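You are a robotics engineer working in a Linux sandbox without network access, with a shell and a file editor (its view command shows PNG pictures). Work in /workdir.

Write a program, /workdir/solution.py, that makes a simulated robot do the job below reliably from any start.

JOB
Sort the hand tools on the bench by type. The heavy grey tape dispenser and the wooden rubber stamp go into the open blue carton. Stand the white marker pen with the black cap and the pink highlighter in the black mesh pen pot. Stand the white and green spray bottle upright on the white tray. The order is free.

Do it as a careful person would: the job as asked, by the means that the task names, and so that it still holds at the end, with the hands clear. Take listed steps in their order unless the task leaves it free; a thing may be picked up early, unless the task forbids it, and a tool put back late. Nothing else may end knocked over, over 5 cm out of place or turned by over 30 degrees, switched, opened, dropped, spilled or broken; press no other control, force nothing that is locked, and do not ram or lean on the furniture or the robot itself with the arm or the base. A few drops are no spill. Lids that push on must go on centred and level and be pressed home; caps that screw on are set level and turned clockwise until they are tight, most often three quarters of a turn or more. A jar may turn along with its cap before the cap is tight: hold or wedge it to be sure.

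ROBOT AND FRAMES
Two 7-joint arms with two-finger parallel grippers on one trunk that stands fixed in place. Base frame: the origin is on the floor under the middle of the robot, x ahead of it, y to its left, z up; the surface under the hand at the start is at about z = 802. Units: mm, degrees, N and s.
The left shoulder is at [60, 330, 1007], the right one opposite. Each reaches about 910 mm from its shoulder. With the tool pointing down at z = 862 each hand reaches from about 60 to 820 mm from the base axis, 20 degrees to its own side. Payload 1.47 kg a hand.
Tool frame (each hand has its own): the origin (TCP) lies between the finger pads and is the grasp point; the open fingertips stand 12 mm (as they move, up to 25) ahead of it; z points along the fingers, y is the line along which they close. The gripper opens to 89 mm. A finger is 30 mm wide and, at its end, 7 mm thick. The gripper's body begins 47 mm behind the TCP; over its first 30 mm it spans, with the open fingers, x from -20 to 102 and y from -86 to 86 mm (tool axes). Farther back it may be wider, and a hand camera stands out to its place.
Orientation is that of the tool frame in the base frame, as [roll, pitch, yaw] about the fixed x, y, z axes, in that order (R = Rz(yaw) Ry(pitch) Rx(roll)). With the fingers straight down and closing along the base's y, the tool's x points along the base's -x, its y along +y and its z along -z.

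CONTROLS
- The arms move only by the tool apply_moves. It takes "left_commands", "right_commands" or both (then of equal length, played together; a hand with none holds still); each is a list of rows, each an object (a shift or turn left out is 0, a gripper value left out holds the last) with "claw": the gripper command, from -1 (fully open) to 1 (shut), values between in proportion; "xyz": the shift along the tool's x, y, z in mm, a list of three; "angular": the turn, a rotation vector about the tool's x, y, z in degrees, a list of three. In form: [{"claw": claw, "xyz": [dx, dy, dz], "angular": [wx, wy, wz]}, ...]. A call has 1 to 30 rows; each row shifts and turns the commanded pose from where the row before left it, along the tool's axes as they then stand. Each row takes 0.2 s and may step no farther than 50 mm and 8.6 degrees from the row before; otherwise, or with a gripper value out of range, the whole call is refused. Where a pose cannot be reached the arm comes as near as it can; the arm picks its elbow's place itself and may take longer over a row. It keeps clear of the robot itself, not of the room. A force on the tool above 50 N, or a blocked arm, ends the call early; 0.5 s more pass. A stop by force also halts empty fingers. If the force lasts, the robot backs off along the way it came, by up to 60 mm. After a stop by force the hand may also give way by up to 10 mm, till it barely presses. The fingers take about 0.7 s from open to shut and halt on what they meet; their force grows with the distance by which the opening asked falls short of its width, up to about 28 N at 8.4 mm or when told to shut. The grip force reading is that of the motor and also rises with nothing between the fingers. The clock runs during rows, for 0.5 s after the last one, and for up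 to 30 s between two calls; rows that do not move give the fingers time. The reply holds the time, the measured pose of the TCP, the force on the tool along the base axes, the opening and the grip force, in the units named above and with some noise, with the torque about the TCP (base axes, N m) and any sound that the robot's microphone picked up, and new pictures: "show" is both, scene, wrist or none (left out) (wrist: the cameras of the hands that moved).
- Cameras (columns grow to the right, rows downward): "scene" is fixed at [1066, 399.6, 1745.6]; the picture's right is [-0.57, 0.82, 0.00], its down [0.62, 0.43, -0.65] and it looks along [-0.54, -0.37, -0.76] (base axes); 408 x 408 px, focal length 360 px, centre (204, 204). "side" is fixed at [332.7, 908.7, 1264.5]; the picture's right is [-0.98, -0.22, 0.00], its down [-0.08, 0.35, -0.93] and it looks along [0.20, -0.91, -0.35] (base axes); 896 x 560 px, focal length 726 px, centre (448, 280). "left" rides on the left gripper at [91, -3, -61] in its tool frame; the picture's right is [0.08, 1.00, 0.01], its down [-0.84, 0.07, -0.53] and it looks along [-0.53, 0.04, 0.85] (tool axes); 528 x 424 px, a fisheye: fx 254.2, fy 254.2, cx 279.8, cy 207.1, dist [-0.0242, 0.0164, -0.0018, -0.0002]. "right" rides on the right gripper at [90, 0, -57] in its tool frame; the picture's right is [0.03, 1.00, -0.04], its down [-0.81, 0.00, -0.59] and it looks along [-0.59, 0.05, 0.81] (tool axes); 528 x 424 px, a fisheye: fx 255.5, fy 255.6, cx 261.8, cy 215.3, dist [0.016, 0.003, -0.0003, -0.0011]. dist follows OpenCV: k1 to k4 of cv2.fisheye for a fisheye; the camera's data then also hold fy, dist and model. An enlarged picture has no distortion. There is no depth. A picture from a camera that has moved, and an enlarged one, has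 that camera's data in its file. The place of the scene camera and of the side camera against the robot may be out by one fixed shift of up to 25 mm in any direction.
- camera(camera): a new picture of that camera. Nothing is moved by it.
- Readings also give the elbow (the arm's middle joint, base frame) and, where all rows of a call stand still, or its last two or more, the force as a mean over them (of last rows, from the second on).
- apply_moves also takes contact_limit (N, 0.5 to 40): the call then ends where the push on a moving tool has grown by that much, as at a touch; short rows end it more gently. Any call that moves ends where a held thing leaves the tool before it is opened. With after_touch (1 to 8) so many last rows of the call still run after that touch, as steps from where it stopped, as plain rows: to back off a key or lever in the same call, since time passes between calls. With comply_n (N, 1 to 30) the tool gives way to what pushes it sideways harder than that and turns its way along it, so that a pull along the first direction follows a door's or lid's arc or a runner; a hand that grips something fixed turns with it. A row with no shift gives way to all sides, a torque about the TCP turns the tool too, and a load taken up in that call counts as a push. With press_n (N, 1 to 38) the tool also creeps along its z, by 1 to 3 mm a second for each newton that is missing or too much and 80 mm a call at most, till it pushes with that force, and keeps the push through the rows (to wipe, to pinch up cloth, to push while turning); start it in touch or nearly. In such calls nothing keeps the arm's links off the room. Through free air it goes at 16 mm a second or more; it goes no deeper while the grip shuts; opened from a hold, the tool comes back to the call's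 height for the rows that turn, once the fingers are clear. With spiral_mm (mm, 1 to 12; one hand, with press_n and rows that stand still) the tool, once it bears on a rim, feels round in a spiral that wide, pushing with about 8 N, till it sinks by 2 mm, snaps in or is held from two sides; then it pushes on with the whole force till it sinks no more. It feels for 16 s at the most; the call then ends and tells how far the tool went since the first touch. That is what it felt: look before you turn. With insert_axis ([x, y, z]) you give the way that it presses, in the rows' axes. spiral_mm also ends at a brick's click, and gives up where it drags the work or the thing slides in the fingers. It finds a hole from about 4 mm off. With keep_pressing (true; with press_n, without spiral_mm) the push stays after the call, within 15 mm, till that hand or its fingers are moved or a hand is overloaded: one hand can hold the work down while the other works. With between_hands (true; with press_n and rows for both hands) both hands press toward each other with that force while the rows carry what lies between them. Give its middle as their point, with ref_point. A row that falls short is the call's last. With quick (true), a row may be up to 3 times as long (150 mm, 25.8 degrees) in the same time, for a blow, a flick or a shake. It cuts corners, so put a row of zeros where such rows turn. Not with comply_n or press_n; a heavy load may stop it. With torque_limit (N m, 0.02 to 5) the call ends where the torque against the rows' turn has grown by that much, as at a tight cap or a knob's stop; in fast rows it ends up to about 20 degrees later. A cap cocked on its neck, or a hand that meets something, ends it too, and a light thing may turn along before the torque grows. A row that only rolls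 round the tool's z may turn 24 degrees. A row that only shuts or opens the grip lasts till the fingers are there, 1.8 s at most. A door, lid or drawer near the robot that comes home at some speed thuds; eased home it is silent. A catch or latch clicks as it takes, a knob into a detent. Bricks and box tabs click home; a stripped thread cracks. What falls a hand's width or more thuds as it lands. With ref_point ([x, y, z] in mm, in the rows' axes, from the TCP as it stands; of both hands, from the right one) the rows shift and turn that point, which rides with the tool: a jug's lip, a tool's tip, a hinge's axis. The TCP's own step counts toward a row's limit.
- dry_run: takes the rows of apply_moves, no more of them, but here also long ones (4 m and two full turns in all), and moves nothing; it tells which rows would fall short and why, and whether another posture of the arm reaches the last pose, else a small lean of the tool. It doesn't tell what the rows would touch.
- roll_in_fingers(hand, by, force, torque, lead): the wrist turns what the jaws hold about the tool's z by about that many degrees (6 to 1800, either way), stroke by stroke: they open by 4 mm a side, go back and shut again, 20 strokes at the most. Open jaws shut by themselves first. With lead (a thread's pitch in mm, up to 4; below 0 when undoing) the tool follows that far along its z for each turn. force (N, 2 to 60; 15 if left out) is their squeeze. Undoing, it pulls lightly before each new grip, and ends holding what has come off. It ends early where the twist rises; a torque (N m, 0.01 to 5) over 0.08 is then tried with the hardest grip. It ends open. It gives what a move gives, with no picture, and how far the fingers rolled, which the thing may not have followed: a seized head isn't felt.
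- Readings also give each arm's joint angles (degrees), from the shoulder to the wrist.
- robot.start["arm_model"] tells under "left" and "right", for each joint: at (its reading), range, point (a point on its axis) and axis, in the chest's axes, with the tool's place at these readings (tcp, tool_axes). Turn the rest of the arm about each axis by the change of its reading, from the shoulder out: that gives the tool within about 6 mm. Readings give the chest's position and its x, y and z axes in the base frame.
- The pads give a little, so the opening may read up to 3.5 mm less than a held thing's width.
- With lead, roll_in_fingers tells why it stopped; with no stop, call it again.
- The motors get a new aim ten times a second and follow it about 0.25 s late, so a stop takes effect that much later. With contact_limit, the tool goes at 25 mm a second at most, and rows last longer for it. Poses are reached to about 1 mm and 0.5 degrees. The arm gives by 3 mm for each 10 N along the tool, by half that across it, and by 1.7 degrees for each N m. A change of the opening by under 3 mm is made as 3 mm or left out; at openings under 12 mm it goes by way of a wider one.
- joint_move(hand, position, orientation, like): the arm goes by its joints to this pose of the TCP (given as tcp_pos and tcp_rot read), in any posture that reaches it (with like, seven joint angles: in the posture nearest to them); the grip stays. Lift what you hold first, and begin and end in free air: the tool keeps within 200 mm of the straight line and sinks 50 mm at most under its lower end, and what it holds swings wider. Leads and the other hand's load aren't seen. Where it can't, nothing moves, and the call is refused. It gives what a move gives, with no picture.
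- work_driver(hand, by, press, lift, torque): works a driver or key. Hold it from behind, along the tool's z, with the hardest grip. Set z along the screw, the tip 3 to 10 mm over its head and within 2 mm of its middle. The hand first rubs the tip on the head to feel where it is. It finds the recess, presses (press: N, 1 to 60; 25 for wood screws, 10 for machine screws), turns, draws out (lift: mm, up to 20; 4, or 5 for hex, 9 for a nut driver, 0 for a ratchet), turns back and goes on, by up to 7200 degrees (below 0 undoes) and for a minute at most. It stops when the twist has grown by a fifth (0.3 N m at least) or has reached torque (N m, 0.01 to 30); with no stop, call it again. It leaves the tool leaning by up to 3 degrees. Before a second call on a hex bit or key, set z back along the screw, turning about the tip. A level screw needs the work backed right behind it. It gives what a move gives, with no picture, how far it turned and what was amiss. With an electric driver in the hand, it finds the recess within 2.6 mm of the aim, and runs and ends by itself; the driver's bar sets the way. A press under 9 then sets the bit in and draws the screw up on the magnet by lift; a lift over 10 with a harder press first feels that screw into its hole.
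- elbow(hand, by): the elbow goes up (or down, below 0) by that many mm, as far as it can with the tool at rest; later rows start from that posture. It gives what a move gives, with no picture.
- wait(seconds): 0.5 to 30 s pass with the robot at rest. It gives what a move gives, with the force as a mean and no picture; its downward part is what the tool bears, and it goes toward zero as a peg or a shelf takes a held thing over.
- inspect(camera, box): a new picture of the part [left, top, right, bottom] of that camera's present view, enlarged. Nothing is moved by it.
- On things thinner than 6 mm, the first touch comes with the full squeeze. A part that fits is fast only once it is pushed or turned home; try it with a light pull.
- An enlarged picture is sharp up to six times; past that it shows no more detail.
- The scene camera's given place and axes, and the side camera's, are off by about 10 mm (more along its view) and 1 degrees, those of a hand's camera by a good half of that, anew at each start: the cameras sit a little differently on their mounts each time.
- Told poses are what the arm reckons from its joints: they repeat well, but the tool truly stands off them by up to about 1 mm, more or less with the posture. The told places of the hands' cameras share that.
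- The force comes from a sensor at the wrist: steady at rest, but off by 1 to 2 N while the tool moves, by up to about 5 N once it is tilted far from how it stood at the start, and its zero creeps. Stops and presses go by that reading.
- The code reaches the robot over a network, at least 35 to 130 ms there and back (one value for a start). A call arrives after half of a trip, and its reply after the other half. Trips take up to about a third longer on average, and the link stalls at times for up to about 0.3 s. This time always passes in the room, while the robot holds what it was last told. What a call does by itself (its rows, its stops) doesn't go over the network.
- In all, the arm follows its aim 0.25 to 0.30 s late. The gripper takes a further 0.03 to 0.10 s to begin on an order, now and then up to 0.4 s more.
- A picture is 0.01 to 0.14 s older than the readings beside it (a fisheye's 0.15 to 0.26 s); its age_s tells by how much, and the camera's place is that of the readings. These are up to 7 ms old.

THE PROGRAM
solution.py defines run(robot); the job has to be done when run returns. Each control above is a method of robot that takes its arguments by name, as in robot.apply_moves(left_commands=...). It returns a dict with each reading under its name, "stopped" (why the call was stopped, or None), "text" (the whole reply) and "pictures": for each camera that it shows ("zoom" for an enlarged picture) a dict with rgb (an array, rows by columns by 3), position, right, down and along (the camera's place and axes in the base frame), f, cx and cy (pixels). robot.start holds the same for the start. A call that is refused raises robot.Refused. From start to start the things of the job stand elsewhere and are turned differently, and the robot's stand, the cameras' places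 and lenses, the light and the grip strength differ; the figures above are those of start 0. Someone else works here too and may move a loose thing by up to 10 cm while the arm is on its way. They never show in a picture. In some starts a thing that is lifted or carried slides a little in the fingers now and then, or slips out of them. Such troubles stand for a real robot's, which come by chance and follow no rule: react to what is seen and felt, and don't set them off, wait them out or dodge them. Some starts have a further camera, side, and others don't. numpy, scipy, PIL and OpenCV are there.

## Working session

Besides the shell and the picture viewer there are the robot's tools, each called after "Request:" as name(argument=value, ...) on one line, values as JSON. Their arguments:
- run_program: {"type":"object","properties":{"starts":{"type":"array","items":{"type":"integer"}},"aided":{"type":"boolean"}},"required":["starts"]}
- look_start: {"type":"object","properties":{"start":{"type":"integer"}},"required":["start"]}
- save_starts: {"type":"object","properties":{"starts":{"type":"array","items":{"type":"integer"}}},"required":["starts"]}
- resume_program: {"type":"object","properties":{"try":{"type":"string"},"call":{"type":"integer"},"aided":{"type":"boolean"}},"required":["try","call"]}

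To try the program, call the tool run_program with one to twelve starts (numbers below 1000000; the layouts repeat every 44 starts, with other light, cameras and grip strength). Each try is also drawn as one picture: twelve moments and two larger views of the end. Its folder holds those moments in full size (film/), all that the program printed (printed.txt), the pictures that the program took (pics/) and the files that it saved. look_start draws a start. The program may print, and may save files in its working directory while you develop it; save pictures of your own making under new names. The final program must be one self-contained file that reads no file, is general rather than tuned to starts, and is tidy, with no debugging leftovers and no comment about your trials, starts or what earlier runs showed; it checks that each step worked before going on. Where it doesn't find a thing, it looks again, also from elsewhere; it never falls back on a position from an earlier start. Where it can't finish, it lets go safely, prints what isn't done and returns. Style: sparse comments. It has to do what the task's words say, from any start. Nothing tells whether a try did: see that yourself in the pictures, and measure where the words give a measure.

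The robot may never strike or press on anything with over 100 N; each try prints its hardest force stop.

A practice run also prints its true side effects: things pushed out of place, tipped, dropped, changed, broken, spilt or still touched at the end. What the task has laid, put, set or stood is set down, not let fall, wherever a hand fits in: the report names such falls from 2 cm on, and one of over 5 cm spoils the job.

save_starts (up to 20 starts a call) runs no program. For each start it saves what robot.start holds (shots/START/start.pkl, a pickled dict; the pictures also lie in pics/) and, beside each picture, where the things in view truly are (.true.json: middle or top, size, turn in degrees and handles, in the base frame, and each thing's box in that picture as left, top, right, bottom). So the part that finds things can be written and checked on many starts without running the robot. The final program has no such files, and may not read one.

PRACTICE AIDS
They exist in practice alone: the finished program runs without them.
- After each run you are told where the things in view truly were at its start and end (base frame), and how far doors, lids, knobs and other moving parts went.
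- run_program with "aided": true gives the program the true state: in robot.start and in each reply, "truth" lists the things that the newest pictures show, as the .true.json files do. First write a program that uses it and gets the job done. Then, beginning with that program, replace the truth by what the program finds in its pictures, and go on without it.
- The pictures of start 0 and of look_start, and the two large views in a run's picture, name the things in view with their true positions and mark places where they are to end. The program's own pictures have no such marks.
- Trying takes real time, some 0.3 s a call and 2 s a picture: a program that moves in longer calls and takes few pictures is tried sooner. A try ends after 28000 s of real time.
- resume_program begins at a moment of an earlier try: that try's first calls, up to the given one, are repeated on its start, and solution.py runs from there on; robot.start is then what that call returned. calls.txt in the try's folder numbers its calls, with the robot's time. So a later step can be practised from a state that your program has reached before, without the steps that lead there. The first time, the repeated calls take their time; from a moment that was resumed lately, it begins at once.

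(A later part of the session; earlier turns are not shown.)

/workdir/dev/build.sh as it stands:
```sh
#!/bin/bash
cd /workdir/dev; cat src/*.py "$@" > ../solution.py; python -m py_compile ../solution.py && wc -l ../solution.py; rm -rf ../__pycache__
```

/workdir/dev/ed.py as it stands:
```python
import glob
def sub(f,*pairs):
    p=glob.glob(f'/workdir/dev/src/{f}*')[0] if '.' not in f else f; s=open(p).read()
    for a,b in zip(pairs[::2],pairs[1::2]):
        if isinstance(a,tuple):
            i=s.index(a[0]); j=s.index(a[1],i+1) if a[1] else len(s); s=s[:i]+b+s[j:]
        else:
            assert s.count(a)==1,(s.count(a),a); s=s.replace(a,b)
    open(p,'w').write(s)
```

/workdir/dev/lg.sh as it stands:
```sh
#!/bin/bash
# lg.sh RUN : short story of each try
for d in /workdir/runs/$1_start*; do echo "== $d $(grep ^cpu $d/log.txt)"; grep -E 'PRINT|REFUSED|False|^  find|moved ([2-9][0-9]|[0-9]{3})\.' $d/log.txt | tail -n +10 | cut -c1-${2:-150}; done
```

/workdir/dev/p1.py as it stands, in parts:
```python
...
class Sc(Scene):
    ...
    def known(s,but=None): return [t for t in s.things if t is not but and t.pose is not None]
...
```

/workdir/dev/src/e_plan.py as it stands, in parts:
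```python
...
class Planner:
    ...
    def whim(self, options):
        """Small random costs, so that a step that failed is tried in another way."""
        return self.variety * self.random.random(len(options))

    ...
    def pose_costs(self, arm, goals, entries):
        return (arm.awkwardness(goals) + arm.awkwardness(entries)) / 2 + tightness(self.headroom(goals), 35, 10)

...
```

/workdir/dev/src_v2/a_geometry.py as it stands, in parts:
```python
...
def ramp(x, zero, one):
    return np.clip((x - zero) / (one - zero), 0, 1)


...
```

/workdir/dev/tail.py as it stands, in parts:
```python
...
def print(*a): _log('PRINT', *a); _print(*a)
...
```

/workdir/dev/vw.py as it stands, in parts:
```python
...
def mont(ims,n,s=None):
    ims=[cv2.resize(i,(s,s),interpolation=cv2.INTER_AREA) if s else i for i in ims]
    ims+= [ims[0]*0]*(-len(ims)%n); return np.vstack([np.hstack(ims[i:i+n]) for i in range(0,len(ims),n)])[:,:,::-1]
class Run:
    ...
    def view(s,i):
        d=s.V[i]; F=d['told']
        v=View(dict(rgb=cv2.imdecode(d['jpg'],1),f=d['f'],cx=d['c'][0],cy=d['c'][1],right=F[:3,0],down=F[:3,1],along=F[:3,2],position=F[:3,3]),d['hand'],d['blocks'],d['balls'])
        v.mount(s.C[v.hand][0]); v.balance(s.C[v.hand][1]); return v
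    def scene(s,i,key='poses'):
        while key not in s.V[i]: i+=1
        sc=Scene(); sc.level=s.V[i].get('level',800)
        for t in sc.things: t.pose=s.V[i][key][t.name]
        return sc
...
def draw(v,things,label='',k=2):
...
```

```bash
cd /workdir/dev && python - <<'E'
from ed import sub
sub('e_plan', """            if best:
                break
        return best""", """            if least < 5:
                break
        return best""",
"costs = costs + self.pose_costs(arm, tools, entries) + self.whim(tools)", "costs = costs + self.pose_costs(arm, tools, entries) + self.whim(tools) + ramp(slack, 28, 12)")
E
python p1.py 0 7 14 16 23 25 26 1 5; ./build.sh tail.py
```

```text
 7 | dis l0 1.4 H142 g24 | sta l0 1.0 H145 g35 | bot l0 0.6 H49 g27 | hig l1 4.3 H179 g30 | pen l1 2.9 H168 g31 11s  fallen:
14 | hig r1 0.5 H133 g33 | pen r0 2.7 H168 g40 | bot r0 1.1 H49 g30 | dis l1 6.5 H145 g35 | sta l0 1.1 H142 g32 10s  fallen:
16 | hig l0 2.8 H133 g24 | pen l0 2.5 H162 g23 | bot l0 0.5 H49 g30 | dis l1 4.4 H145 g35 | sta l0 0.4 H142 g32 12s  fallen:
23 | hig l0 0.8 H168 g27 | pen r0 3.1 H163 g20 | bot r0 0.5 H49 g29 | dis l1 5.2 H145 g35 | sta l0 0.3 H142 g32 13s  fallen:
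25 | hig r0 1.6 H134 g32 | pen l1 2.7 H128 g24 | bot r1 3.5 H49 g30 | dis l1 6.8 H145 g35 | sta l0 0.4 H142 g32 11s  fallen:
26 | hig r0 0.7 H167 g32 | bot r0 0.7 H49 g30 | pen r0 3.5 H168 g27 | dis l1 5.1 H145 g35 | sta l0 0.4 H142 g32 15s  fallen:
 1 | hig l0 0.4 H132 g33 | dis l0 1.4 H145 g35 | sta l0 0.9 H142 g32 | pen r0 2.6 H128 g26 | bot r0 0.5 H49 g27 13s  fallen:
 5 | hig l1 1.2 H135 g32 | dis l0 1.4 H145 g35 | sta l0 0.4 H142 g32 | pen l1 2.7 H168 g40 | bot r0 1.3 H49 g27 13s  fallen:
1646 ../solution.py
```

Request:
run_program(starts=[139,146,157,132,135,169,128,129,130,131,133,134], aided=true)

```text
start 139: the program ran to its end; ended at 482 s after 324 calls; force stops 0; side effects: none; picture: runs/016_start139/film.png
truly, at the start (base frame, mm): tape dispenser middle [463.0, 533.0, 835.0], turned 82.0 degrees; display carton middle [657.0, 332.0, 854.0], turned 101.0 degrees; rubber stamp middle [516.0, 156.0, 838.0], turned -2.0 degrees; spray bottle middle [426.0, -157.0, 934.0], turned 113.0 degrees; weighing tray top [663.0, -127.0, 802.0], turned 178.0 degrees; marker pen middle [449.0, 59.0, 808.0], turned -118.0 degrees; pen pot middle [785.0, 175.0, 848.0], turned 79.0 degrees; highlighter middle [641.0, 171.0, 807.0], turned -8.0 degrees; spray bottle trigger middle [440.0, -191.0, 1024.0], turned to -0.0 degrees (shut 0.0, open 20.0)
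truly, at the end (base frame, mm): tape dispenser middle [636.0, 342.0, 839.0], turned 42.0 degrees; display carton middle [656.0, 331.0, 854.0], turned 101.0 degrees; rubber stamp middle [709.0, 298.0, 842.0], turned -52.0 degrees; spray bottle middle [672.0, -128.0, 938.0], turned 146.0 degrees; weighing tray top [663.0, -127.0, 802.0], turned 178.0 degrees; marker pen middle [785.0, 175.0, 870.0], turned -58.0 degrees; pen pot middle [785.0, 175.0, 848.0], turned 79.0 degrees; highlighter middle [765.0, 165.0, 864.0], turned 8.0 degrees
truly, parts that move: spray bottle trigger turns from 0 (shut) to 20 (open) degrees: -0 at the start, -0 to -0 on the way, -0 at the end; bench basket pull handle turns from 0 (shut) to 140 (open) degrees: -0 at the start, -0 to -0 on the way, -0 at the end; bench basket front left wheel turns from 0 (shut) to 360 (open) degrees: 0 at the start, 0 to 0 on the way, 0 at the end; bench basket front handle turns from 0 (shut) to 92 (open) degrees: -0 at the start, -0 to -0 on the way, -0 at the end; bench basket front right wheel turns from 0 (shut) to 360 (open) degrees: 0 at the start, 0 to 0 on the way, 0 at the end; scanner power switch turns from -9 (shut) to 9 (open) degrees: 9 at the start, 9 to 9 on the way, 9 at the end; blue grid notebook cover turns from 0 (shut) to 180 (open) degrees: -0 at the start, -0 to -0 on the way, -0 at the end; white ruled notebook cover turns from 0 (shut) to 180 (open) degrees: -0 at the start, -0 to -0 on the way, -0 at the end
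Setback: the tape dispenser slipped out of the fingers

start 146: the program ran to its end; ended at 412 s after 280 calls; force stops 0; side effects: none; picture: runs/016_start146/film.png
truly, at the start (base frame, mm): tape dispenser middle [598.0, 337.0, 831.0], turned 168.0 degrees; display carton middle [821.0, 179.0, 850.0], turned -10.0 degrees; rubber stamp middle [535.0, 19.0, 834.0], turned -62.0 degrees; spray bottle middle [456.0, -530.0, 930.0], turned 71.0 degrees; weighing tray top [828.0, -332.0, 798.0], turned 81.0 degrees; marker pen middle [447.0, -201.0, 804.0], turned 129.0 degrees; pen pot middle [830.0, -79.0, 844.0], turned 137.0 degrees; highlighter middle [596.0, -81.0, 804.0], turned -21.0 degrees; spray bottle trigger middle [444.0, -565.0, 1020.0], turned to -0.0 degrees (shut 0.0, open 20.0)
truly, at the end (base frame, mm): tape dispenser middle [820.0, 164.0, 835.0], turned -25.0 degrees; display carton middle [820.0, 179.0, 850.0], turned -10.0 degrees; rubber stamp middle [878.0, 245.0, 838.0], turned 49.0 degrees; spray bottle middle [833.0, -333.0, 934.0], turned 6.0 degrees; weighing tray top [828.0, -332.0, 798.0], turned 81.0 degrees; marker pen middle [830.0, -101.0, 867.0], turned 39.0 degrees; pen pot middle [831.0, -79.0, 844.0], turned 137.0 degrees; highlighter middle [843.0, -79.0, 858.0], turned -9.0 degrees
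truly, parts that move: spray bottle trigger turns from 0 (shut) to 20 (open) degrees: -0 at the start, -0 to -0 on the way, -0 at the end; white ruled notebook cover turns from 0 (shut) to 180 (open) degrees: -0 at the start, -0 to -0 on the way, -0 at the end; scanner power switch turns from -9 (shut) to 9 (open) degrees: 9 at the start, 9 to 9 on the way, 9 at the end; blue grid notebook cover turns from 0 (shut) to 180 (open) degrees: -0 at the start, -0 to -0 on the way, -0 at the end; printer power switch slides from 0 (shut) to 16 (open) mm: 0 at the start, 0 to 0 on the way, 0 at the end; print key slides from 0 (shut) to 3 (open) mm: -0 at the start, -0 to -0 on the way, -0 at the end; green plain notebook cover turns from 0 (shut) to 180 (open) degrees: -0 at the start, -0 to -0 on the way, -0 at the end; bench basket front left wheel turns from 0 (shut) to 360 (open) degrees: 0 at the start, 0 to 0 on the way, 0 at the end
Setback: the marker pen slipped out of the fingers

start 157: the program ran to its end; ended at 389 s after 256 calls; force stops 0; side effects: none; picture: runs/016_start157/film.png
truly, at the start (base frame, mm): tape dispenser middle [472.0, 330.0, 844.0], turned -84.0 degrees; display carton middle [663.0, 307.0, 863.0], turned -84.0 degrees; rubber stamp middle [445.0, 41.0, 847.0], turned 109.0 degrees; spray bottle middle [485.0, -264.0, 943.0], turned -31.0 degrees; weighing tray top [998.0, -234.0, 811.0], turned 11.0 degrees; marker pen middle [516.0, 67.0, 817.0], turned -75.0 degrees; pen pot middle [711.0, 55.0, 857.0], turned 46.0 degrees; highlighter middle [745.0, -231.0, 816.0], turned 77.0 degrees; spray bottle trigger middle [453.0, -246.0, 1033.0], turned to -0.0 degrees (shut 0.0, open 20.0)
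truly, at the end (base frame, mm): tape dispenser middle [637.0, 289.0, 848.0], turned -9.0 degrees; display carton middle [664.0, 306.0, 863.0], turned -84.0 degrees; rubber stamp middle [759.0, 271.0, 851.0], turned 142.0 degrees; spray bottle middle [923.0, -257.0, 947.0], turned -115.0 degrees; weighing tray top [998.0, -234.0, 811.0], turned 11.0 degrees; marker pen middle [699.0, 47.0, 874.0], turned -78.0 degrees; pen pot middle [711.0, 56.0, 857.0], turned 46.0 degrees; highlighter middle [723.0, 51.0, 871.0], turned 174.0 degrees
truly, parts that move: spray bottle trigger turns from 0 (shut) to 20 (open) degrees: -0 at the start, -0 to -0 on the way, -0 at the end; scanner power switch turns from -9 (shut) to 9 (open) degrees: 9 at the start, 9 to 9 on the way, 9 at the end; printer power switch slides from 0 (shut) to 16 (open) mm: 0 at the start, 0 to 0 on the way, 0 at the end; print key slides from 0 (shut) to 3 (open) mm: -0 at the start, -0 to -0 on the way, -0 at the end; bench basket front left wheel turns from 0 (shut) to 360 (open) degrees: 0 at the start, 0 to 0 on the way, 0 at the end; bench basket pull handle turns from 0 (shut) to 140 (open) degrees: -0 at the start, -0 to -0 on the way, -0 at the end; bench basket front handle turns from 0 (shut) to 92 (open) degrees: -0 at the start, -0 to -0 on the way, -0 at the end; blue grid notebook cover turns from 0 (shut) to 180 (open) degrees: -0 at the start, -0 to -0 on the way, -0 at the end

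start 132: the program ran to its end; ended at 436 s after 284 calls; force stops 0; side effects: none; picture: runs/016_start132/film.png
truly, at the start (base frame, mm): tape dispenser middle [558.0, 368.0, 838.0], turned 124.0 degrees; display carton middle [790.0, 172.0, 857.0], turned 0.0 degrees; rubber stamp middle [459.0, -218.0, 841.0], turned -84.0 degrees; spray bottle middle [419.0, -412.0, 937.0], turned 76.0 degrees; weighing tray top [705.0, -339.0, 805.0], turned 88.0 degrees; marker pen middle [358.0, -321.0, 811.0], turned 90.0 degrees; pen pot middle [736.0, -101.0, 851.0], turned 126.0 degrees; highlighter middle [533.0, -100.0, 810.0], turned -158.0 degrees; spray bottle trigger middle [411.0, -447.0, 1027.0], turned to -0.0 degrees (shut 0.0, open 20.0)
truly, at the end (base frame, mm): tape dispenser middle [792.0, 203.0, 842.0], turned -31.0 degrees; display carton middle [790.0, 171.0, 857.0], turned 0.0 degrees; rubber stamp middle [762.0, 124.0, 845.0], turned -30.0 degrees; spray bottle middle [676.0, -293.0, 941.0], turned 118.0 degrees; weighing tray top [705.0, -339.0, 805.0], turned 88.0 degrees; marker pen middle [735.0, -124.0, 873.0], turned -12.0 degrees; pen pot middle [736.0, -101.0, 851.0], turned 126.0 degrees; highlighter middle [749.0, -98.0, 865.0], turned -177.0 degrees
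truly, parts that move: spray bottle trigger turns from 0 (shut) to 20 (open) degrees: -0 at the start, -0 to -0 on the way, -0 at the end; scanner power switch turns from -9 (shut) to 9 (open) degrees: 9 at the start, 9 to 9 on the way, 9 at the end; white ruled notebook cover turns from 0 (shut) to 180 (open) degrees: -0 at the start, -0 to -0 on the way, -0 at the end; blue grid notebook cover turns from 0 (shut) to 180 (open) degrees: -0 at the start, -0 to -0 on the way, -0 at the end; bench basket front left wheel turns from 0 (shut) to 360 (open) degrees: 0 at the start, 0 to 0 on the way, 0 at the end; bench basket pull handle turns from 0 (shut) to 140 (open) degrees: -0 at the start, -0 to -0 on the way, -0 at the end; bench basket front handle turns from 0 (shut) to 92 (open) degrees: -0 at the start, -0 to -0 on the way, -0 at the end; bench basket rear left wheel turns from 0 (shut) to 360 (open) degrees: 0 at the start, 0 to 0 on the way, 0 at the end
Setback: the rubber stamp slipped out of the fingers

start 135: the program ran to its end; ended at 394 s after 247 calls; force stops 0; side effects: none; picture: runs/016_start135/film.png
truly, at the start (base frame, mm): tape dispenser middle [509.0, 388.0, 843.0], turned 163.0 degrees; display carton middle [844.0, 271.0, 862.0], turned 84.0 degrees; rubber stamp middle [389.0, 51.0, 846.0], turned 101.0 degrees; spray bottle middle [505.0, -256.0, 942.0], turned -82.0 degrees; weighing tray top [753.0, -291.0, 810.0], turned 161.0 degrees; marker pen middle [422.0, -63.0, 816.0], turned 180.0 degrees; pen pot middle [666.0, 63.0, 856.0], turned -7.0 degrees; highlighter middle [524.0, -62.0, 815.0], turned -105.0 degrees; spray bottle trigger middle [500.0, -220.0, 1032.0], turned to -0.0 degrees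 (shut 0.0, open 20.0)
truly, at the end (base frame, mm): tape dispenser middle [829.0, 256.0, 847.0], turned -20.0 degrees; display carton middle [845.0, 271.0, 862.0], turned 84.0 degrees; rubber stamp middle [791.0, 337.0, 850.0], turned -158.0 degrees; spray bottle middle [754.0, -287.0, 946.0], turned 175.0 degrees; weighing tray top [753.0, -291.0, 810.0], turned 161.0 degrees; marker pen middle [667.0, 41.0, 878.0], turned 125.0 degrees; pen pot middle [667.0, 62.0, 856.0], turned -7.0 degrees; highlighter middle [678.0, 62.0, 869.0], turned 168.0 degrees
truly, parts that move: spray bottle trigger turns from 0 (shut) to 20 (open) degrees: -0 at the start, -0 to -0 on the way, -0 at the end; bench basket front left wheel turns from 0 (shut) to 360 (open) degrees: 0 at the start, 0 to 0 on the way, 0 at the end; scanner power switch turns from -9 (shut) to 9 (open) degrees: 9 at the start, 9 to 9 on the way, 9 at the end; blue grid notebook cover turns from 0 (shut) to 180 (open) degrees: -0 at the start, -0 to -0 on the way, -0 at the end; white ruled notebook cover turns from 0 (shut) to 180 (open) degrees: -0 at the start, -0 to -0 on the way, -0 at the end; bench basket pull handle turns from 0 (shut) to 140 (open) degrees: -0 at the start, -0 to -0 on the way, -0 at the end; bench basket front handle turns from 0 (shut) to 92 (open) degrees: -0 at the start, -0 to -0 on the way, -0 at the end; bench basket rear left wheel turns from 0 (shut) to 360 (open) degrees: 0 at the start, 0 to 0 on the way, 0 at the end

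start 169: the program ran to its end; ended at 378 s after 249 calls; force stops 0; side effects: none; picture: runs/016_start169/film.png
truly, at the start (base frame, mm): tape dispenser middle [536.0, 438.0, 845.0], turned -97.0 degrees; display carton middle [809.0, 188.0, 864.0], turned -32.0 degrees; rubber stamp middle [458.0, -116.0, 848.0], turned 75.0 degrees; spray bottle middle [410.0, -340.0, 944.0], turned 50.0 degrees; weighing tray top [801.0, -127.0, 812.0], turned -175.0 degrees; marker pen middle [531.0, -200.0, 818.0], turned -132.0 degrees; pen pot middle [577.0, 80.0, 858.0], turned -156.0 degrees; highlighter middle [565.0, -65.0, 817.0], turned 48.0 degrees; spray bottle trigger middle [386.0, -368.0, 1034.0], turned to -0.0 degrees (shut 0.0, open 20.0)
truly, at the end (base frame, mm): tape dispenser middle [791.0, 164.0, 849.0], turned 12.0 degrees; display carton middle [810.0, 187.0, 864.0], turned -32.0 degrees; rubber stamp middle [870.0, 256.0, 852.0], turned 119.0 degrees; spray bottle middle [801.0, -136.0, 948.0], turned 18.0 degrees; marker pen middle [587.0, 59.0, 880.0], turned 56.0 degrees; pen pot middle [577.0, 80.0, 858.0], turned -156.0 degrees; highlighter middle [574.0, 91.0, 874.0], turned -95.0 degrees
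truly, parts that move: spray bottle trigger turns from 0 (shut) to 20 (open) degrees: -0 at the start, -0 to -0 on the way, -0 at the end; bench basket pull handle turns from 0 (shut) to 140 (open) degrees: -0 at the start, -0 to -0 on the way, -0 at the end; bench basket front left wheel turns from 0 (shut) to 360 (open) degrees: 0 at the start, 0 to 0 on the way, 0 at the end; bench basket front right wheel turns from 0 (shut) to 360 (open) degrees: 0 at the start, 0 to 0 on the way, 0 at the end; bench basket front handle turns from 0 (shut) to 92 (open) degrees: -0 at the start, -0 to -0 on the way, -0 at the end; white ruled notebook cover turns from 0 (shut) to 180 (open) degrees: -0 at the start, -0 to -0 on the way, -0 at the end; scanner power switch turns from -9 (shut) to 9 (open) degrees: 9 at the start, 9 to 9 on the way, 9 at the end; blue grid notebook cover turns from 0 (shut) to 180 (open) degrees: -0 at the start, -0 to -0 on the way, -0 at the end
Setback: the highlighter slipped out of the fingers

start 128: the program ran to its end; ended at 383 s after 251 calls; force stops 0; side effects: none; picture: runs/016_start128/film.png
truly, at the start (base frame, mm): tape dispenser middle [451.0, 403.0, 829.0], turned -17.0 degrees; display carton middle [779.0, 234.0, 848.0], turned 73.0 degrees; rubber stamp middle [417.0, 147.0, 832.0], turned 90.0 degrees; spray bottle middle [510.0, -218.0, 928.0], turned 10.0 degrees; weighing tray top [725.0, -164.0, 796.0], turned -97.0 degrees; marker pen middle [413.0, -120.0, 802.0], turned -85.0 degrees; pen pot middle [757.0, 45.0, 842.0], turned -16.0 degrees; highlighter middle [545.0, -50.0, 802.0], turned -50.0 degrees; spray bottle trigger middle [474.0, -224.0, 1019.0], turned to -0.0 degrees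 (shut 0.0, open 20.0)
truly, at the end (base frame, mm): tape dispenser middle [781.0, 236.0, 833.0], turned -18.0 degrees; display carton middle [779.0, 234.0, 848.0], turned 73.0 degrees; rubber stamp middle [676.0, 250.0, 836.0], turned 87.0 degrees; spray bottle middle [726.0, -176.0, 932.0], turned 9.0 degrees; weighing tray top [725.0, -164.0, 796.0], turned -97.0 degrees; marker pen middle [768.0, 28.0, 865.0], turned -32.0 degrees; pen pot middle [757.0, 45.0, 842.0], turned -16.0 degrees; highlighter middle [767.0, 50.0, 856.0], turned -149.0 degrees
truly, parts that move: spray bottle trigger turns from 0 (shut) to 20 (open) degrees: -0 at the start, -0 to -0 on the way, -0 at the end; bench basket pull handle turns from 0 (shut) to 140 (open) degrees: -0 at the start, -0 to -0 on the way, -0 at the end; bench basket front left wheel turns from 0 (shut) to 360 (open) degrees: 0 at the start, 0 to 0 on the way, 0 at the end; white ruled notebook cover turns from 0 (shut) to 180 (open) degrees: -0 at the start, -0 to -0 on the way, -0 at the end; bench basket front handle turns from 0 (shut) to 92 (open) degrees: -0 at the start, -0 to -0 on the way, -0 at the end; scanner power switch turns from -9 (shut) to 9 (open) degrees: 9 at the start, 9 to 9 on the way, 9 at the end; blue grid notebook cover turns from 0 (shut) to 180 (open) degrees: -0 at the start, -0 to -0 on the way, -0 at the end

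start 129: the program ran to its end; ended at 398 s after 288 calls; force stops 0; side effects: none; picture: runs/016_start129/film.png
truly, at the start (base frame, mm): tape dispenser middle [351.0, 447.0, 846.0], turned 16.0 degrees; display carton middle [583.0, 245.0, 865.0], turned -79.0 degrees; rubber stamp middle [356.0, 289.0, 849.0], turned 84.0 degrees; spray bottle middle [439.0, -169.0, 944.0], turned 164.0 degrees; weighing tray top [767.0, -321.0, 813.0], turned -172.0 degrees; marker pen middle [359.0, -286.0, 819.0], turned -60.0 degrees; pen pot middle [581.0, 23.0, 859.0], turned -10.0 degrees; highlighter middle [664.0, -103.0, 818.0], turned 154.0 degrees; spray bottle trigger middle [474.0, -179.0, 1035.0], turned to -0.0 degrees (shut 0.0, open 20.0)
truly, at the end (base frame, mm): tape dispenser middle [568.0, 245.0, 850.0], turned 25.0 degrees; display carton middle [583.0, 245.0, 865.0], turned -79.0 degrees; rubber stamp middle [652.0, 210.0, 853.0], turned 23.0 degrees; spray bottle middle [756.0, -330.0, 949.0], turned 156.0 degrees; weighing tray top [767.0, -321.0, 813.0], turned -172.0 degrees; marker pen middle [601.0, 32.0, 880.0], turned 88.0 degrees; pen pot middle [582.0, 24.0, 859.0], turned -10.0 degrees; highlighter middle [582.0, 36.0, 872.0], turned -100.0 degrees; bench basket front handle middle [665.0, 608.0, 1172.0], turned to -0.0 degrees (shut 0.0, open 92.0); bench basket pull handle middle [564.0, 612.0, 1035.0], turned to -0.0 degrees (shut 0.0, open 140.0)
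truly, parts that move: spray bottle trigger turns from 0 (shut) to 20 (open) degrees: -0 at the start, -0 to -0 on the way, -0 at the end; bench basket front handle turns from 0 (shut) to 92 (open) degrees: -0 at the start, -0 to -0 on the way, -0 at the end; bench basket pull handle turns from 0 (shut) to 140 (open) degrees: -0 at the start, -0 to -0 on the way, -0 at the end; bench basket front left wheel turns from 0 (shut) to 360 (open) degrees: 0 at the start, 0 to 0 on the way, 0 at the end; bench basket front right wheel turns from 0 (shut) to 360 (open) degrees: 0 at the start, 0 to 0 on the way, 0 at the end; bench basket rear left wheel turns from 0 (shut) to 360 (open) degrees: 0 at the start, 0 to 0 on the way, 0 at the end; scanner power switch turns from -9 (shut) to 9 (open) degrees: 9 at the start, 9 to 9 on the way, 9 at the end; blue grid notebook cover turns from 0 (shut) to 180 (open) degrees: -0 at the start, -0 to -0 on the way, -0 at the end

start 130: the program ran to its end; ended at 362 s after 248 calls; force stops 0; side effects: none; picture: runs/016_start130/film.png
truly, at the start (base frame, mm): tape dispenser middle [499.0, 260.0, 830.0], turned -43.0 degrees; display carton middle [742.0, 248.0, 849.0], turned -171.0 degrees; rubber stamp middle [508.0, -32.0, 833.0], turned 16.0 degrees; spray bottle middle [451.0, -484.0, 929.0], turned -118.0 degrees; weighing tray top [810.0, -220.0, 797.0], turned 102.0 degrees; marker pen middle [470.0, -174.0, 803.0], turned 28.0 degrees; pen pot middle [707.0, 18.0, 843.0], turned -74.0 degrees; highlighter middle [619.0, -142.0, 803.0], turned -98.0 degrees; spray bottle trigger middle [468.0, -452.0, 1019.0], turned to -0.0 degrees (shut 0.0, open 20.0)
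truly, at the end (base frame, mm): tape dispenser middle [737.0, 280.0, 834.0], turned -36.0 degrees; display carton middle [742.0, 248.0, 849.0], turned -171.0 degrees; rubber stamp middle [723.0, 184.0, 837.0], turned 41.0 degrees; spray bottle middle [812.0, -215.0, 933.0], turned -167.0 degrees; weighing tray top [810.0, -220.0, 797.0], turned 102.0 degrees; marker pen middle [695.0, 36.0, 866.0], turned 5.0 degrees; pen pot middle [708.0, 18.0, 843.0], turned -74.0 degrees; highlighter middle [719.0, 11.0, 858.0], turned -28.0 degrees
truly, parts that move: spray bottle trigger turns from 0 (shut) to 20 (open) degrees: -0 at the start, -0 to -0 on the way, -0 at the end; scanner power switch turns from -9 (shut) to 9 (open) degrees: 9 at the start, 9 to 9 on the way, 9 at the end; white ruled notebook cover turns from 0 (shut) to 180 (open) degrees: -0 at the start, -0 to -0 on the way, -0 at the end; bench basket front left wheel turns from 0 (shut) to 360 (open) degrees: 0 at the start, 0 to 0 on the way, 0 at the end; bench basket pull handle turns from 0 (shut) to 140 (open) degrees: -0 at the start, -0 to -0 on the way, -0 at the end; blue grid notebook cover turns from 0 (shut) to 180 (open) degrees: -0 at the start, -0 to -0 on the way, -0 at the end

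start 131: the program ran to its end; ended at 405 s after 279 calls; force stops 0; side effects: none; picture: runs/016_start131/film.png
truly, at the start (base frame, mm): tape dispenser middle [509.0, 324.0, 834.0], turned 28.0 degrees; display carton middle [768.0, 177.0, 853.0], turned 87.0 degrees; rubber stamp middle [591.0, -101.0, 837.0], turned 90.0 degrees; spray bottle middle [441.0, -491.0, 933.0], turned -44.0 degrees; weighing tray top [775.0, -324.0, 801.0], turned -172.0 degrees; marker pen middle [458.0, -272.0, 807.0], turned -24.0 degrees; pen pot middle [684.0, -116.0, 847.0], turned -68.0 degrees; highlighter middle [576.0, 53.0, 806.0], turned -75.0 degrees; spray bottle trigger middle [415.0, -466.0, 1023.0], turned to -0.0 degrees (shut 0.0, open 20.0)
truly, at the end (base frame, mm): tape dispenser middle [777.0, 190.0, 838.0], turned 11.0 degrees; display carton middle [768.0, 176.0, 853.0], turned 87.0 degrees; rubber stamp middle [720.0, 121.0, 841.0], turned 12.0 degrees; spray bottle middle [776.0, -326.0, 937.0], turned 5.0 degrees; weighing tray top [775.0, -324.0, 801.0], turned -172.0 degrees; marker pen middle [695.0, -100.0, 869.0], turned 26.0 degrees; pen pot middle [684.0, -116.0, 847.0], turned -68.0 degrees; highlighter middle [695.0, -121.0, 860.0], turned -33.0 degrees
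truly, parts that move: spray bottle trigger turns from 0 (shut) to 20 (open) degrees: -0 at the start, -0 to -0 on the way, -0 at the end; scanner power switch turns from -9 (shut) to 9 (open) degrees: 9 at the start, 9 to 9 on the way, 9 at the end; white ruled notebook cover turns from 0 (shut) to 180 (open) degrees: -0 at the start, -0 to -0 on the way, -0 at the end; bench basket front left wheel turns from 0 (shut) to 360 (open) degrees: 0 at the start, 0 to 0 on the way, 0 at the end; bench basket pull handle turns from 0 (shut) to 140 (open) degrees: -0 at the start, -0 to -0 on the way, -0 at the end; bench basket front handle turns from 0 (shut) to 92 (open) degrees: -0 at the start, -0 to -0 on the way, -0 at the end; bench basket rear left wheel turns from 0 (shut) to 360 (open) degrees: 0 at the start, 0 to 0 on the way, 0 at the end; blue grid notebook cover turns from 0 (shut) to 180 (open) degrees: -0 at the start, -0 to -0 on the way, -0 at the end
Setback: the left hand did not get there (stopped in row 5 (left hand): the force on the tool changed by as much as was asked; the commanded pose now lies on the row's line, as far along as the tool got)

start 133: the program ran to its end; ended at 391 s after 247 calls; force stops 0; side effects: none; picture: runs/016_start133/film.png
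truly, at the start (base frame, mm): tape dispenser middle [393.0, 400.0, 841.0], turned -127.0 degrees; display carton middle [668.0, 387.0, 860.0], turned 81.0 degrees; rubber stamp middle [417.0, 63.0, 844.0], turned -32.0 degrees; spray bottle middle [637.0, -248.0, 940.0], turned -160.0 degrees; weighing tray top [746.0, -1.0, 808.0], turned -88.0 degrees; marker pen middle [563.0, -46.0, 814.0], turned -84.0 degrees; pen pot middle [704.0, 188.0, 854.0], turned -88.0 degrees; highlighter middle [528.0, 90.0, 814.0], turned 159.0 degrees; spray bottle trigger middle [672.0, -235.0, 1030.0], turned to -0.0 degrees (shut 0.0, open 20.0)
truly, at the end (base frame, mm): tape dispenser middle [682.0, 385.0, 845.0], turned -145.0 degrees; display carton middle [668.0, 387.0, 860.0], turned 81.0 degrees; rubber stamp middle [598.0, 427.0, 848.0], turned -56.0 degrees; spray bottle middle [746.0, 3.0, 944.0], turned -148.0 degrees; weighing tray top [746.0, -1.0, 808.0], turned -88.0 degrees; marker pen middle [691.0, 171.0, 877.0], turned 15.0 degrees; pen pot middle [705.0, 188.0, 854.0], turned -88.0 degrees; highlighter middle [715.0, 185.0, 868.0], turned 163.0 degrees
truly, parts that move: spray bottle trigger turns from 0 (shut) to 20 (open) degrees: -0 at the start, -0 to -0 on the way, -0 at the end; white ruled notebook cover turns from 0 (shut) to 180 (open) degrees: -0 at the start, -0 to -0 on the way, -0 at the end; bench basket front left wheel turns from 0 (shut) to 360 (open) degrees: 0 at the start, 0 to 0 on the way, 0 at the end; scanner power switch turns from -9 (shut) to 9 (open) degrees: 9 at the start, 9 to 9 on the way, 9 at the end; label printer lid turns from 0 (shut) to 105 (open) degrees: -0 at the start, -0 to -0 on the way, -0 at the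 end; printer power switch slides from 0 (shut) to 16 (open) mm: 0 at the start, 0 to 0 on the way, 0 at the end; blue grid notebook cover turns from 0 (shut) to 180 (open) degrees: -0 at the start, -0 to -0 on the way, -0 at the end; bench basket pull handle turns from 0 (shut) to 140 (open) degrees: -0 at the start, -0 to -0 on the way, -0 at the end

start 134: the program ran to its end; ended at 440 s after 281 calls; force stops 0; side effects: none; picture: runs/016_start134/film.png
truly, at the start (base frame, mm): tape dispenser middle [423.0, 324.0, 841.0], turned -100.0 degrees; display carton middle [716.0, 276.0, 860.0], turned -89.0 degrees; rubber stamp middle [458.0, -95.0, 844.0], turned -16.0 degrees; spray bottle middle [520.0, -412.0, 940.0], turned 73.0 degrees; weighing tray top [726.0, -277.0, 808.0], turned -100.0 degrees; marker pen middle [485.0, -13.0, 814.0], turned -23.0 degrees; pen pot middle [716.0, -9.0, 854.0], turned -157.0 degrees; highlighter middle [480.0, -207.0, 813.0], turned -104.0 degrees; spray bottle trigger middle [510.0, -447.0, 1030.0], turned to -0.0 degrees (shut 0.0, open 20.0)
truly, at the end (base frame, mm): tape dispenser middle [701.0, 278.0, 845.0], turned 1.0 degrees; display carton middle [716.0, 275.0, 860.0], turned -89.0 degrees; rubber stamp middle [810.0, 303.0, 848.0], turned 96.0 degrees; spray bottle middle [727.0, -277.0, 944.0], turned 6.0 degrees; weighing tray top [726.0, -277.0, 808.0], turned -100.0 degrees; marker pen middle [706.0, -28.0, 877.0], turned 43.0 degrees; pen pot middle [717.0, -10.0, 854.0], turned -157.0 degrees; highlighter middle [729.0, -17.0, 869.0], turned -30.0 degrees
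truly, parts that move: spray bottle trigger turns from 0 (shut) to 20 (open) degrees: -0 at the start, -0 to -0 on the way, -0 at the end; white ruled notebook cover turns from 0 (shut) to 180 (open) degrees: -0 at the start, -0 to -0 on the way, -0 at the end; scanner power switch turns from -9 (shut) to 9 (open) degrees: 9 at the start, 9 to 9 on the way, 9 at the end; bench basket front left wheel turns from 0 (shut) to 360 (open) degrees: 0 at the start, 0 to 0 on the way, 0 at the end; bench basket pull handle turns from 0 (shut) to 140 (open) degrees: -0 at the start, -0 to -0 on the way, -0 at the end; bench basket front handle turns from 0 (shut) to 92 (open) degrees: -0 at the start, -0 to -0 on the way, -0 at the end; white grid notebook cover turns from 0 (shut) to 180 (open) degrees: -0 at the start, -0 to -0 on the way, -0 at the end; blue grid notebook cover turns from 0 (shut) to 180 (open) degrees: -0 at the start, -0 to -0 on the way, -0 at the end
Setback: the marker pen slipped out of the fingers
```

```bash
cd /workdir/dev && ./lg.sh 016 130; echo; grep -n -B12 -A12 "PRINT Setback" ../runs/016_start131/log.txt | cut -c1-190; echo; grep -E "PICK|hold|TRACK|GRASP" ../runs/016_start129/log.txt | cut -c1-120 | tail -42
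```

```text
== /workdir/runs/016_start128 cpu 45.24 mem 303 gap 14.40 wall 56.14
  TRACK highlighter True [0.25, 0.84] moved 29.37 err [ 1.1  1.3 -0.7] yaw 0 ttilt 66
  hold [0.67] moved 22.59 rot [-0.9 -0.2  1.1] err [ 1.5  3.1 -1.6] yaw -1 ttilt 1
== /workdir/runs/016_start129 cpu 50.01 mem 306 gap 15.37 wall 61.49
  TRACK highlighter True [0.44, 0.0, 0.6] moved 142.44 err [-17.4  10.3   0.5] yaw 0 ttilt 0
  TRACK highlighter True [0.47, 0.0, 0.85] moved 142.40 err [0.3 2.2 0.4] yaw 0 ttilt 0
  TRACK highlighter True [0.44, 0.0, 0.62] moved 142.14 err [-17.   10.5   0.6] yaw 0 ttilt 0
  TRACK highlighter True [0.54, 0.0, 0.82] moved 142.26 err [0.4 2.2 0.4] yaw 0 ttilt 0
  TRACK highlighter True [0.24, 0.79] moved 28.00 err [0.5 1.6 1.6] yaw 0 ttilt 67
  TRACK marker pen True [0.37, 0.45, 0.13, 0.48] moved 24.42 err [-1.7 -2.8  3.1] yaw 0 ttilt 70
== /workdir/runs/016_start130 cpu 40.25 mem 304 gap 14.15 wall 53.93
== /workdir/runs/016_start131 cpu 46.63 mem 308 gap 14.74 wall 57.73
  TRACK highlighter True [0.73] moved 22.29 err [-2.7  1.7 -1.3] yaw 0 ttilt 66
PRINT Setback: the left hand did not get there (stopped in row 5 (left hand): the force on the tool changed by as much as was aske
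== /workdir/runs/016_start132 cpu 58.36 mem 308 gap 15.14 wall 57.60
  TRACK highlighter True [0.38, 0.87] moved 26.86 err [-0.5  0.4 -0.8] yaw 0 ttilt 67
PRINT Setback: the rubber stamp slipped out of the fingers
    track rubber stamp True [0.0, 0.93] moved 88.36 err [-0.6 -0.9 -2.1] yaw 1 ttilt 0
== /workdir/runs/016_start133 cpu 64.56 mem 301 gap 14.90 wall 45.93
  TRACK highlighter True [0.74] moved 24.40 err [-2.   1.2 -1.4] yaw -1 ttilt 66
== /workdir/runs/016_start134 cpu 62.62 mem 301 gap 13.79 wall 53.02
PRINT Setback: the marker pen slipped out of the fingers
    track marker pen True [0.08, 0.24, 0.92] moved 51.29 err [ 0.6  2.3 -2.7] yaw -1 ttilt 18
== /workdir/runs/016_start135 cpu 74.63 mem 303 gap 18.17 wall 24.71
  TRACK highlighter True [0.43, 0.85] moved 33.91 err [ 0.6  0.3 -2.2] yaw -1 ttilt 66
  TRACK tape dispenser True [0.48, 0.64] moved 171.95 err [-10.5   4.2  -0.8] yaw -0 ttilt 0
    track tape dispenser True [0.24, 0.69] moved 173.63 err [ 2.3  0.1 -0.6] yaw 0 ttilt 0
== /workdir/runs/016_start139 cpu 48.61 mem 307 gap 14.77 wall 37.36
PRINT Setback: the tape dispenser slipped out of the fingers
    track tape dispenser True [0.26, 0.54, 0.16, 0.24, 0.65] moved 32.61 err [-2.2 -1.3  1.7] yaw -1 ttilt 0
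    track marker pen False [0.21, 0.29, 0.2, 0.29] moved 0.00 err [0.3 0.8 1.5] yaw 22 ttilt 90
== /workdir/runs/016_start146 cpu 54.58 mem 309 gap 12.14 wall 43.98
  TRACK highlighter True [0.46, 0.63] moved 26.90 err [-1.8  0.4  2.3] yaw 1 ttilt 67
PRINT Setback: the marker pen slipped out of the fingers
    track marker pen True [0.02, 0.17, 0.76] moved 36.15 err [-3.3 -2.4  2.1] yaw -1 ttilt 0
    track tape dispenser True [0.22, 0.43, 0.17, 0.22, 0.31] moved 194.37 err [-31.3  34.1   2.4] yaw -43 ttilt 0
    track tape dispenser True [0.09, 0.82] moved 193.69 err [-2.5  0.5  2.3] yaw 0 ttilt 0
== /workdir/runs/016_start157 cpu 48.32 mem 306 gap 13.60 wall 53.32
    track tape dispenser True [0.15, 0.53, 0.28, 0.28, 0.49] moved 350.43 err [  51.4 -188.8   -1.5] yaw 12 ttilt 0
  TRACK highlighter True [0.0, 0.08, 0.89] moved 78.59 err [-0.5 -0.9 -0.4] yaw -0 ttilt 0
  TRACK highlighter True [0.33, 0.89] moved 31.56 err [-0.4 -0.2  0.2] yaw 1 ttilt 67
    track tape dispenser True [0.0, 0.75] moved 350.28 err [ 2.  -0.2 -1.1] yaw 0 ttilt 0
  TRACK marker pen True [0.09, 0.46, 0.21, 0.48] moved 28.57 err [ 0.7 -0.   9.7] yaw -10 ttilt 62
    track marker pen True [0.62] moved 27.27 err [ 2.6 -1.5  0.2] yaw -2 ttilt 62
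== /workdir/runs/016_start169 cpu 46.69 mem 305 gap 12.71 wall 27.24
PRINT Setback: the highlighter slipped out of the fingers
    track highlighter True [0.12, 0.71] moved 139.24 err [-1.5  0.4  0.7] yaw -23 ttilt 90

105-      > l 133.50 apply 13  [472.6 305.8 896.2] q [-53 -36  70 156  39  19  12] F [-0.7  0.1 -0.9] [0.02, -0.15, -0.03] w 85.90 0.10 
106-      > l 134.80 apply 3  [471.7 305.5 896.2] q [-52 -36  69 156  39  19  12] F [-0.9  0.3 -0.6] [-0.01, -0.16, -0.05] w 85.90 0.10 
107-  travelled 0.40 tilt 30.00
108-   view 24 left
109-   view 25 right
110-  TRACK tape dispenser True [0.68] moved 1.73 err [ 0.5  1.5 -2.4] yaw -0 ttilt 0
111-      > l 137.00 apply 3  [471.7 305.3 898.4] q [-53 -37  69 155  39  21  12] F [-0.9  0.3 -1.1] [0.0, -0.21, -0.06] w 85.90 0.00 
112-      > l 140.80 apply 8 6 [507.2 323.9 834.3] q [-86 -23 100 152  33   3  14] F [-0.7  0.3 -1.1] [0.01, -0.18, -0.06] w 85.90 0.00 
113-   view 26 left
114-   view 27 right
115-  TRACK tape dispenser True [0.58] moved 0.91 err [ 0.3  1.2 -1.5] yaw -0 ttilt 0
116-      > l 143.60 apply 5 6 [506.9 324.  828.6] q [-89 -23 104 152  33   1  14] F [-0.9  0.3 -0.3] [-0.01, -0.14, -0.05] w 85.90 0.20 stopped in row 5 (left hand): the force on the tool c
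117:PRINT Setback: the left hand did not get there (stopped in row 5 (left hand): the force on the tool changed by as much as was asked; the commanded pose now lies on the row's line, as far
118-      > l 144.60 apply 2  [507.7 323.8 828.7] q [-90 -23 104 152  33   1  14] F [-1.5  0.2 -0.3] [-0.02, -0.17, -0.07] w 88.80 0.00 
119-      > l 148.40 apply 8 5 [485.6 312.1 905. ] q [-55 -35  69 153  36  20  12] F [-0.4  0.2 -1.1] [0.01, -0.13, -0.04] w 88.80 0.00 
120-      > l 152.50 apply 13  [ 331.2  419.4 1319.5] q [-13 -55 -18 121  30  74 -52] F [-0.4  2.2 -0.9] [-0.26, -0.14, -0.25] w 88.80 0.00 
121-      > l 153.70 apply 3  [ 329.8  420.  1319.7] q [-13 -55 -19 122  30  74 -53] F [-0.5  2.  -0.6] [-0.24, -0.14, -0.24] w 88.80 0.10 
122-  travelled 0.11 tilt 58.75
123-      > r 155.50 apply 6  [ 330.4 -419.5 1319.5] q [-10 -56 -20 122  28  73 -51] F [-0.6 -1.1 -0.5] [0.1, -0.16, 0.06] w 88.80 0.00 
124-      > r 156.70 apply 3  [ 329.5 -420.7 1320.4] q [-10 -56 -20 122  28  73 -50] F [-0.5 -1.  -0.4] [0.09, -0.13, 0.06] w 88.80 0.00 
125-  travelled 0.05 tilt 58.75
126-   view 28 left
127-   view 29 right
128-PICK marker pen right 2.44 grip (57, 0, 0) tilt -10.00 open 45.40 cpu 2.13
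129-PICK tape dispenser left 1.75 grip (0, 0, 28) tilt 30.00 open 86 cpu 1.82

  hold [0.74] moved 3.71 rot [2.5 1.1 0. ] err [ 0.5  3.4 -2.7] yaw -0 ttilt 5
  TRACK carton True [0.81] moved 2.66 err [ 0.8  0.3 -1. ] yaw -0 ttilt 0
  TRACK rubber stamp True [0.64] moved 3.79 err [ 1.3 -0.  -0.5] yaw 5 ttilt 0
PICK highlighter right 3.44 grip (53, 0, 0) tilt 10.00 open 44.40 cpu 3.08
PICK spray bottle right 0.75 grip (0, 0, 253) tilt 30.00 open 54 cpu 1.56
  TRACK spray bottle True [0.75] moved 2.71 err [-0.9  3.1  0.2] yaw -1 ttilt 0
  TRACK spray bottle True [0.53, 0.53, 0.14, 0.16, 0.17, 0.17, 0.14, 0.16, 0.22, 0.22, 0.54] moved 0.43 err [-1.3  3.3  
  GRASPED weight 8.20
  hold [0.57] moved 1.72 rot [ 0.5 -0.  -0.4] err [-1.   2.7 -1.1] yaw 1 ttilt 0
  hold [0.44, 0.48] moved 1.74 rot [-0.1  0.2  0.1] err [ 0.5  2.4 -0.7] yaw 0 ttilt 0
  TRACK tray True [0.76] moved 8.85 err [2.6 1.4 0.4] yaw 1 ttilt 0
  hold [0.61] moved 1.32 rot [-0.2 -0.3  0.1] err [ 0.2  1.7 -1.8] yaw 0 ttilt 0
  TRACK tray True [0.63] moved 11.75 err [ 2.1 -3.5 -0. ] yaw -2 ttilt 0
  hold [0.58] moved 1.29 rot [-0.3 -0.1 -0.1] err [ 0.4  1.9 -2.1] yaw 1 ttilt 0
  TRACK tray True [0.63] moved 0.69 err [ 2.5 -3.5 -0.4] yaw -1 ttilt 0
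  TRACK spray bottle True [0.69] moved 1.98 err [-0.1  2.6 -1.3] yaw -1 ttilt 0
PICK highlighter right 1.09 grip (-53, 0, 0) tilt 10.00 open 44.40 cpu 1.30
  TRACK highlighter True [0.87] moved 2.23 err [0.2 2.  0.7] yaw 0 ttilt 0
  TRACK highlighter True [0.44, 0.0, 0.6] moved 142.44 err [-17.4  10.3   0.5] yaw 0 ttilt 0
PICK highlighter right 0.98 grip (53, 0, 0) tilt 10.00 open 44.40 cpu 0.81
  TRACK highlighter True [0.47, 0.0, 0.85] moved 142.40 err [0.3 2.2 0.4] yaw 0 ttilt 0
PICK highlighter right 0.98 grip (-53, 0, 0) tilt 10.00 open 44.40 cpu 1.00
  TRACK highlighter True [0.87] moved 0.39 err [0.2 2.1 0.7] yaw 0 ttilt 0
  TRACK highlighter True [0.44, 0.0, 0.62] moved 142.14 err [-17.   10.5   0.6] yaw 0 ttilt 0
PICK highlighter right 0.98 grip (53, 0, 0) tilt 10.00 open 44.40 cpu 0.77
  TRACK highlighter True [0.54, 0.0, 0.82] moved 142.26 err [0.4 2.2 0.4] yaw 0 ttilt 0
PICK highlighter right 0.98 grip (-53, 0, 0) tilt 10.00 open 44.40 cpu 0.91
  TRACK highlighter True [0.87] moved 0.38 err [0.4 2.1 0.7] yaw 0 ttilt 0
  TRACK highlighter True [0.45, 0.0, 0.58] moved 0.56 err [0.6 1.7 0.8] yaw 0 ttilt 0
  GRASPED weight 0.40
  hold [0.43, 0.35] moved 2.42 rot [-0.   1.1  0.3] err [0.9 0.8 2.1] yaw -0 ttilt 0
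  hold [0.68] moved 1.75 rot [-0.  -0.4  0.2] err [0.7 1.4 2.3] yaw 0 ttilt 77
  TRACK pen pot True [0.8] moved 0.29 err [0.1 1.1 0.3] yaw 10 ttilt 0
  TRACK highlighter True [0.24, 0.79] moved 28.00 err [0.5 1.6 1.6] yaw 0 ttilt 67
PICK marker pen right 3.24 grip (57, 0, 0) tilt -10.00 open 45.40 cpu 2.76
  TRACK marker pen True [0.81] moved 1.54 err [ 2.1  2.2 -0.4] yaw -0 ttilt 0
  TRACK marker pen True [0.76] moved 0.56 err [ 2.1  2.3 -0.4] yaw 0 ttilt 0
  GRASPED weight 0.20
  hold [0.69] moved 1.26 rot [0.2 0.5 0.4] err [ 1.7  1.7 -0.1] yaw -0 ttilt 0
  hold [0.51, 0.53] moved 0.93 rot [0.1 0.3 0.2] err [-0.8  2.   0.5] yaw -3 ttilt 78
  TRACK pen pot True [0.74] moved 0.97 err [0.8 0.7 0.1] yaw 10 ttilt 0
  TRACK marker pen True [0.37, 0.45, 0.13, 0.48] moved 24.42 err [-1.7 -2.8  3.1] yaw 0 ttilt 70
```

```bash
cd /workdir/dev && cat vw.py z1.py; for p in "157 moved.350.43" "129 moved.142.44" "135 moved.171.95" "146 moved.194.37"; do set -- $p; grep -B6 "$2" ../runs/016_start$1/log.txt | grep view | tail -2; done
```

```text
import pickle,time,sys,glob
for f in sorted(glob.glob('/workdir/dev/src/*.py')): exec(compile(open(f).read(),f,'exec'))
np.set_printoptions(precision=1,suppress=True,linewidth=200)
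NM={'carton':'display carton','tray':'weighing tray'}
def mont(ims,n,s=None):
    ims=[cv2.resize(i,(s,s),interpolation=cv2.INTER_AREA) if s else i for i in ims]
    ims+= [ims[0]*0]*(-len(ims)%n); return np.vstack([np.hstack(ims[i:i+n]) for i in range(0,len(ims),n)])[:,:,::-1]
class Run:
    def __init__(s,name):
        s.dir=sorted(glob.glob(f'/workdir/runs/{name}' if '_' in str(name) else f'/workdir/runs/*_start{name}'))[-1]
        s.V,s.C,s.S=pickle.load(open(s.dir+'/d.pkl','rb'))
    def view(s,i):
        d=s.V[i]; F=d['told']
        v=View(dict(rgb=cv2.imdecode(d['jpg'],1),f=d['f'],cx=d['c'][0],cy=d['c'][1],right=F[:3,0],down=F[:3,1],along=F[:3,2],position=F[:3,3]),d['hand'],d['blocks'],d['balls'])
        v.mount(s.C[v.hand][0]); v.balance(s.C[v.hand][1]); return v
    def scene(s,i,key='poses'):
        while key not in s.V[i]: i+=1
        sc=Scene(); sc.level=s.V[i].get('level',800)
        for t in sc.things: t.pose=s.V[i][key][t.name]
        return sc
    def truth(s,i,t):
        u=s.V[i]['truth'].get(NM.get(t.name,t.name))
        if not u or u.get('tilt',0)>3: return None
        F=turn(Z,u['yaw']); c=u['centre'] if 'centre' in u else np.array(u['top'])+[0,0,8]
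        return pose(position=c-t.centre(F))@F
def draw(v,things,label='',k=2):
    im=cv2.resize(v.rgb,None,fx=k,fy=k,interpolation=cv2.INTER_CUBIC)
    im=cv2.convertScaleAbs(im,alpha=min(2,200/np.percentile(im,97)))
    for t in things:
        for c,P,N,L in visible_outline(t,t.pose,v,[o for o in things if o is not t]):
            for u in v.project(P): cv2.circle(im,tuple((u*k+k/2).astype(int)),2,(255,255,0),-1)
    cv2.drawContours(im,cv2.findContours(cv2.resize(v.clear,None,fx=k,fy=k),cv2.RETR_LIST,cv2.CHAIN_APPROX_SIMPLE)[0],-1,(255,0,0),1)
    cv2.putText(im,str(label),(10,50),0,1.6,(0,255,255),3)
    return im
if __name__=='__main__':
    R=Run(sys.argv[1]); ids=list(map(int,sys.argv[2:])); n=min(len(ids),3 if len(ids) in(5,6,9) else 4)
    cv2.imwrite('/workdir/dev/a.png',mont([draw(R.view(i),R.scene(i).known(),i) for i in ids],n,min(600,1600//n)))
# python z1.py name start:i,j ...   crops with the outline at the true pose (or the believed one with name+)
from vw import *
import os; SZ=int(os.environ.get("SZ",260))
def crop(R,i,name):
    v=R.view(i); sc=R.scene(i); t=[t for t in sc.things if name.rstrip('+') in t.name][0]
    if name[-1]!='+' and R.truth(i|1,t) is not None: t.pose=R.truth(i|1,t)
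    im=draw(v,[t],k=3); c=v.project(t.centre())*3; r=int(3*1.3*t.radius*v.focal/norm(t.centre()-v.eye))
    r=min(r,im.shape[0]//2)
    im=cv2.getRectSubPix(im,(2*r,2*r),tuple(map(float,c.clip(0,im.shape[0])))); im=cv2.resize(im,(SZ,SZ),interpolation=cv2.INTER_AREA)
    cv2.putText(im,f'{R.dir.split("start")[-1]}:{i}',(4,20),0,.7,(0,255,255),2); return im
if __name__=='__main__':
    ims=[]; C={}
    for a in sys.argv[1:]:
        if ':' not in a: name=a; continue
        s,ids=a.split(':'); R=C.get(s) or C.setdefault(s,Run(s)); ims+=[crop(R,int(i)+k,name) for i in ids.split(',') for k in (0,1)]
    cv2.imwrite('a.png',mont(ims,min(1600//SZ,len(ims))))
   view 12 right
   view 13 left
   view 54 right
   view 55 left
   view 46 left
   view 47 right
   view 46 right
   view 47 left
```

```bash
cd /workdir/dev && python - <<'E'
from vw import *
ims=[]
for s,ids in (('157',(12,13)),('129',(54,55)),('135',(46,47)),('146',(46,47))):
    R=Run(s); ims+=[draw(R.view(i),R.scene(i).known(),f'{s}:{i}') for i in ids]
cv2.imwrite('a.png',mont(ims,4,400))
print(R.S['arm_model']['left']['range'])
E
```

```text
[[-175.0, 175.0], [-116.0, 118.0], [-175.0, 175.0], [-3.0, 181.0], [-175.0, 175.0], [-95.0, 178.0], [-175.0, 175.0]]
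```

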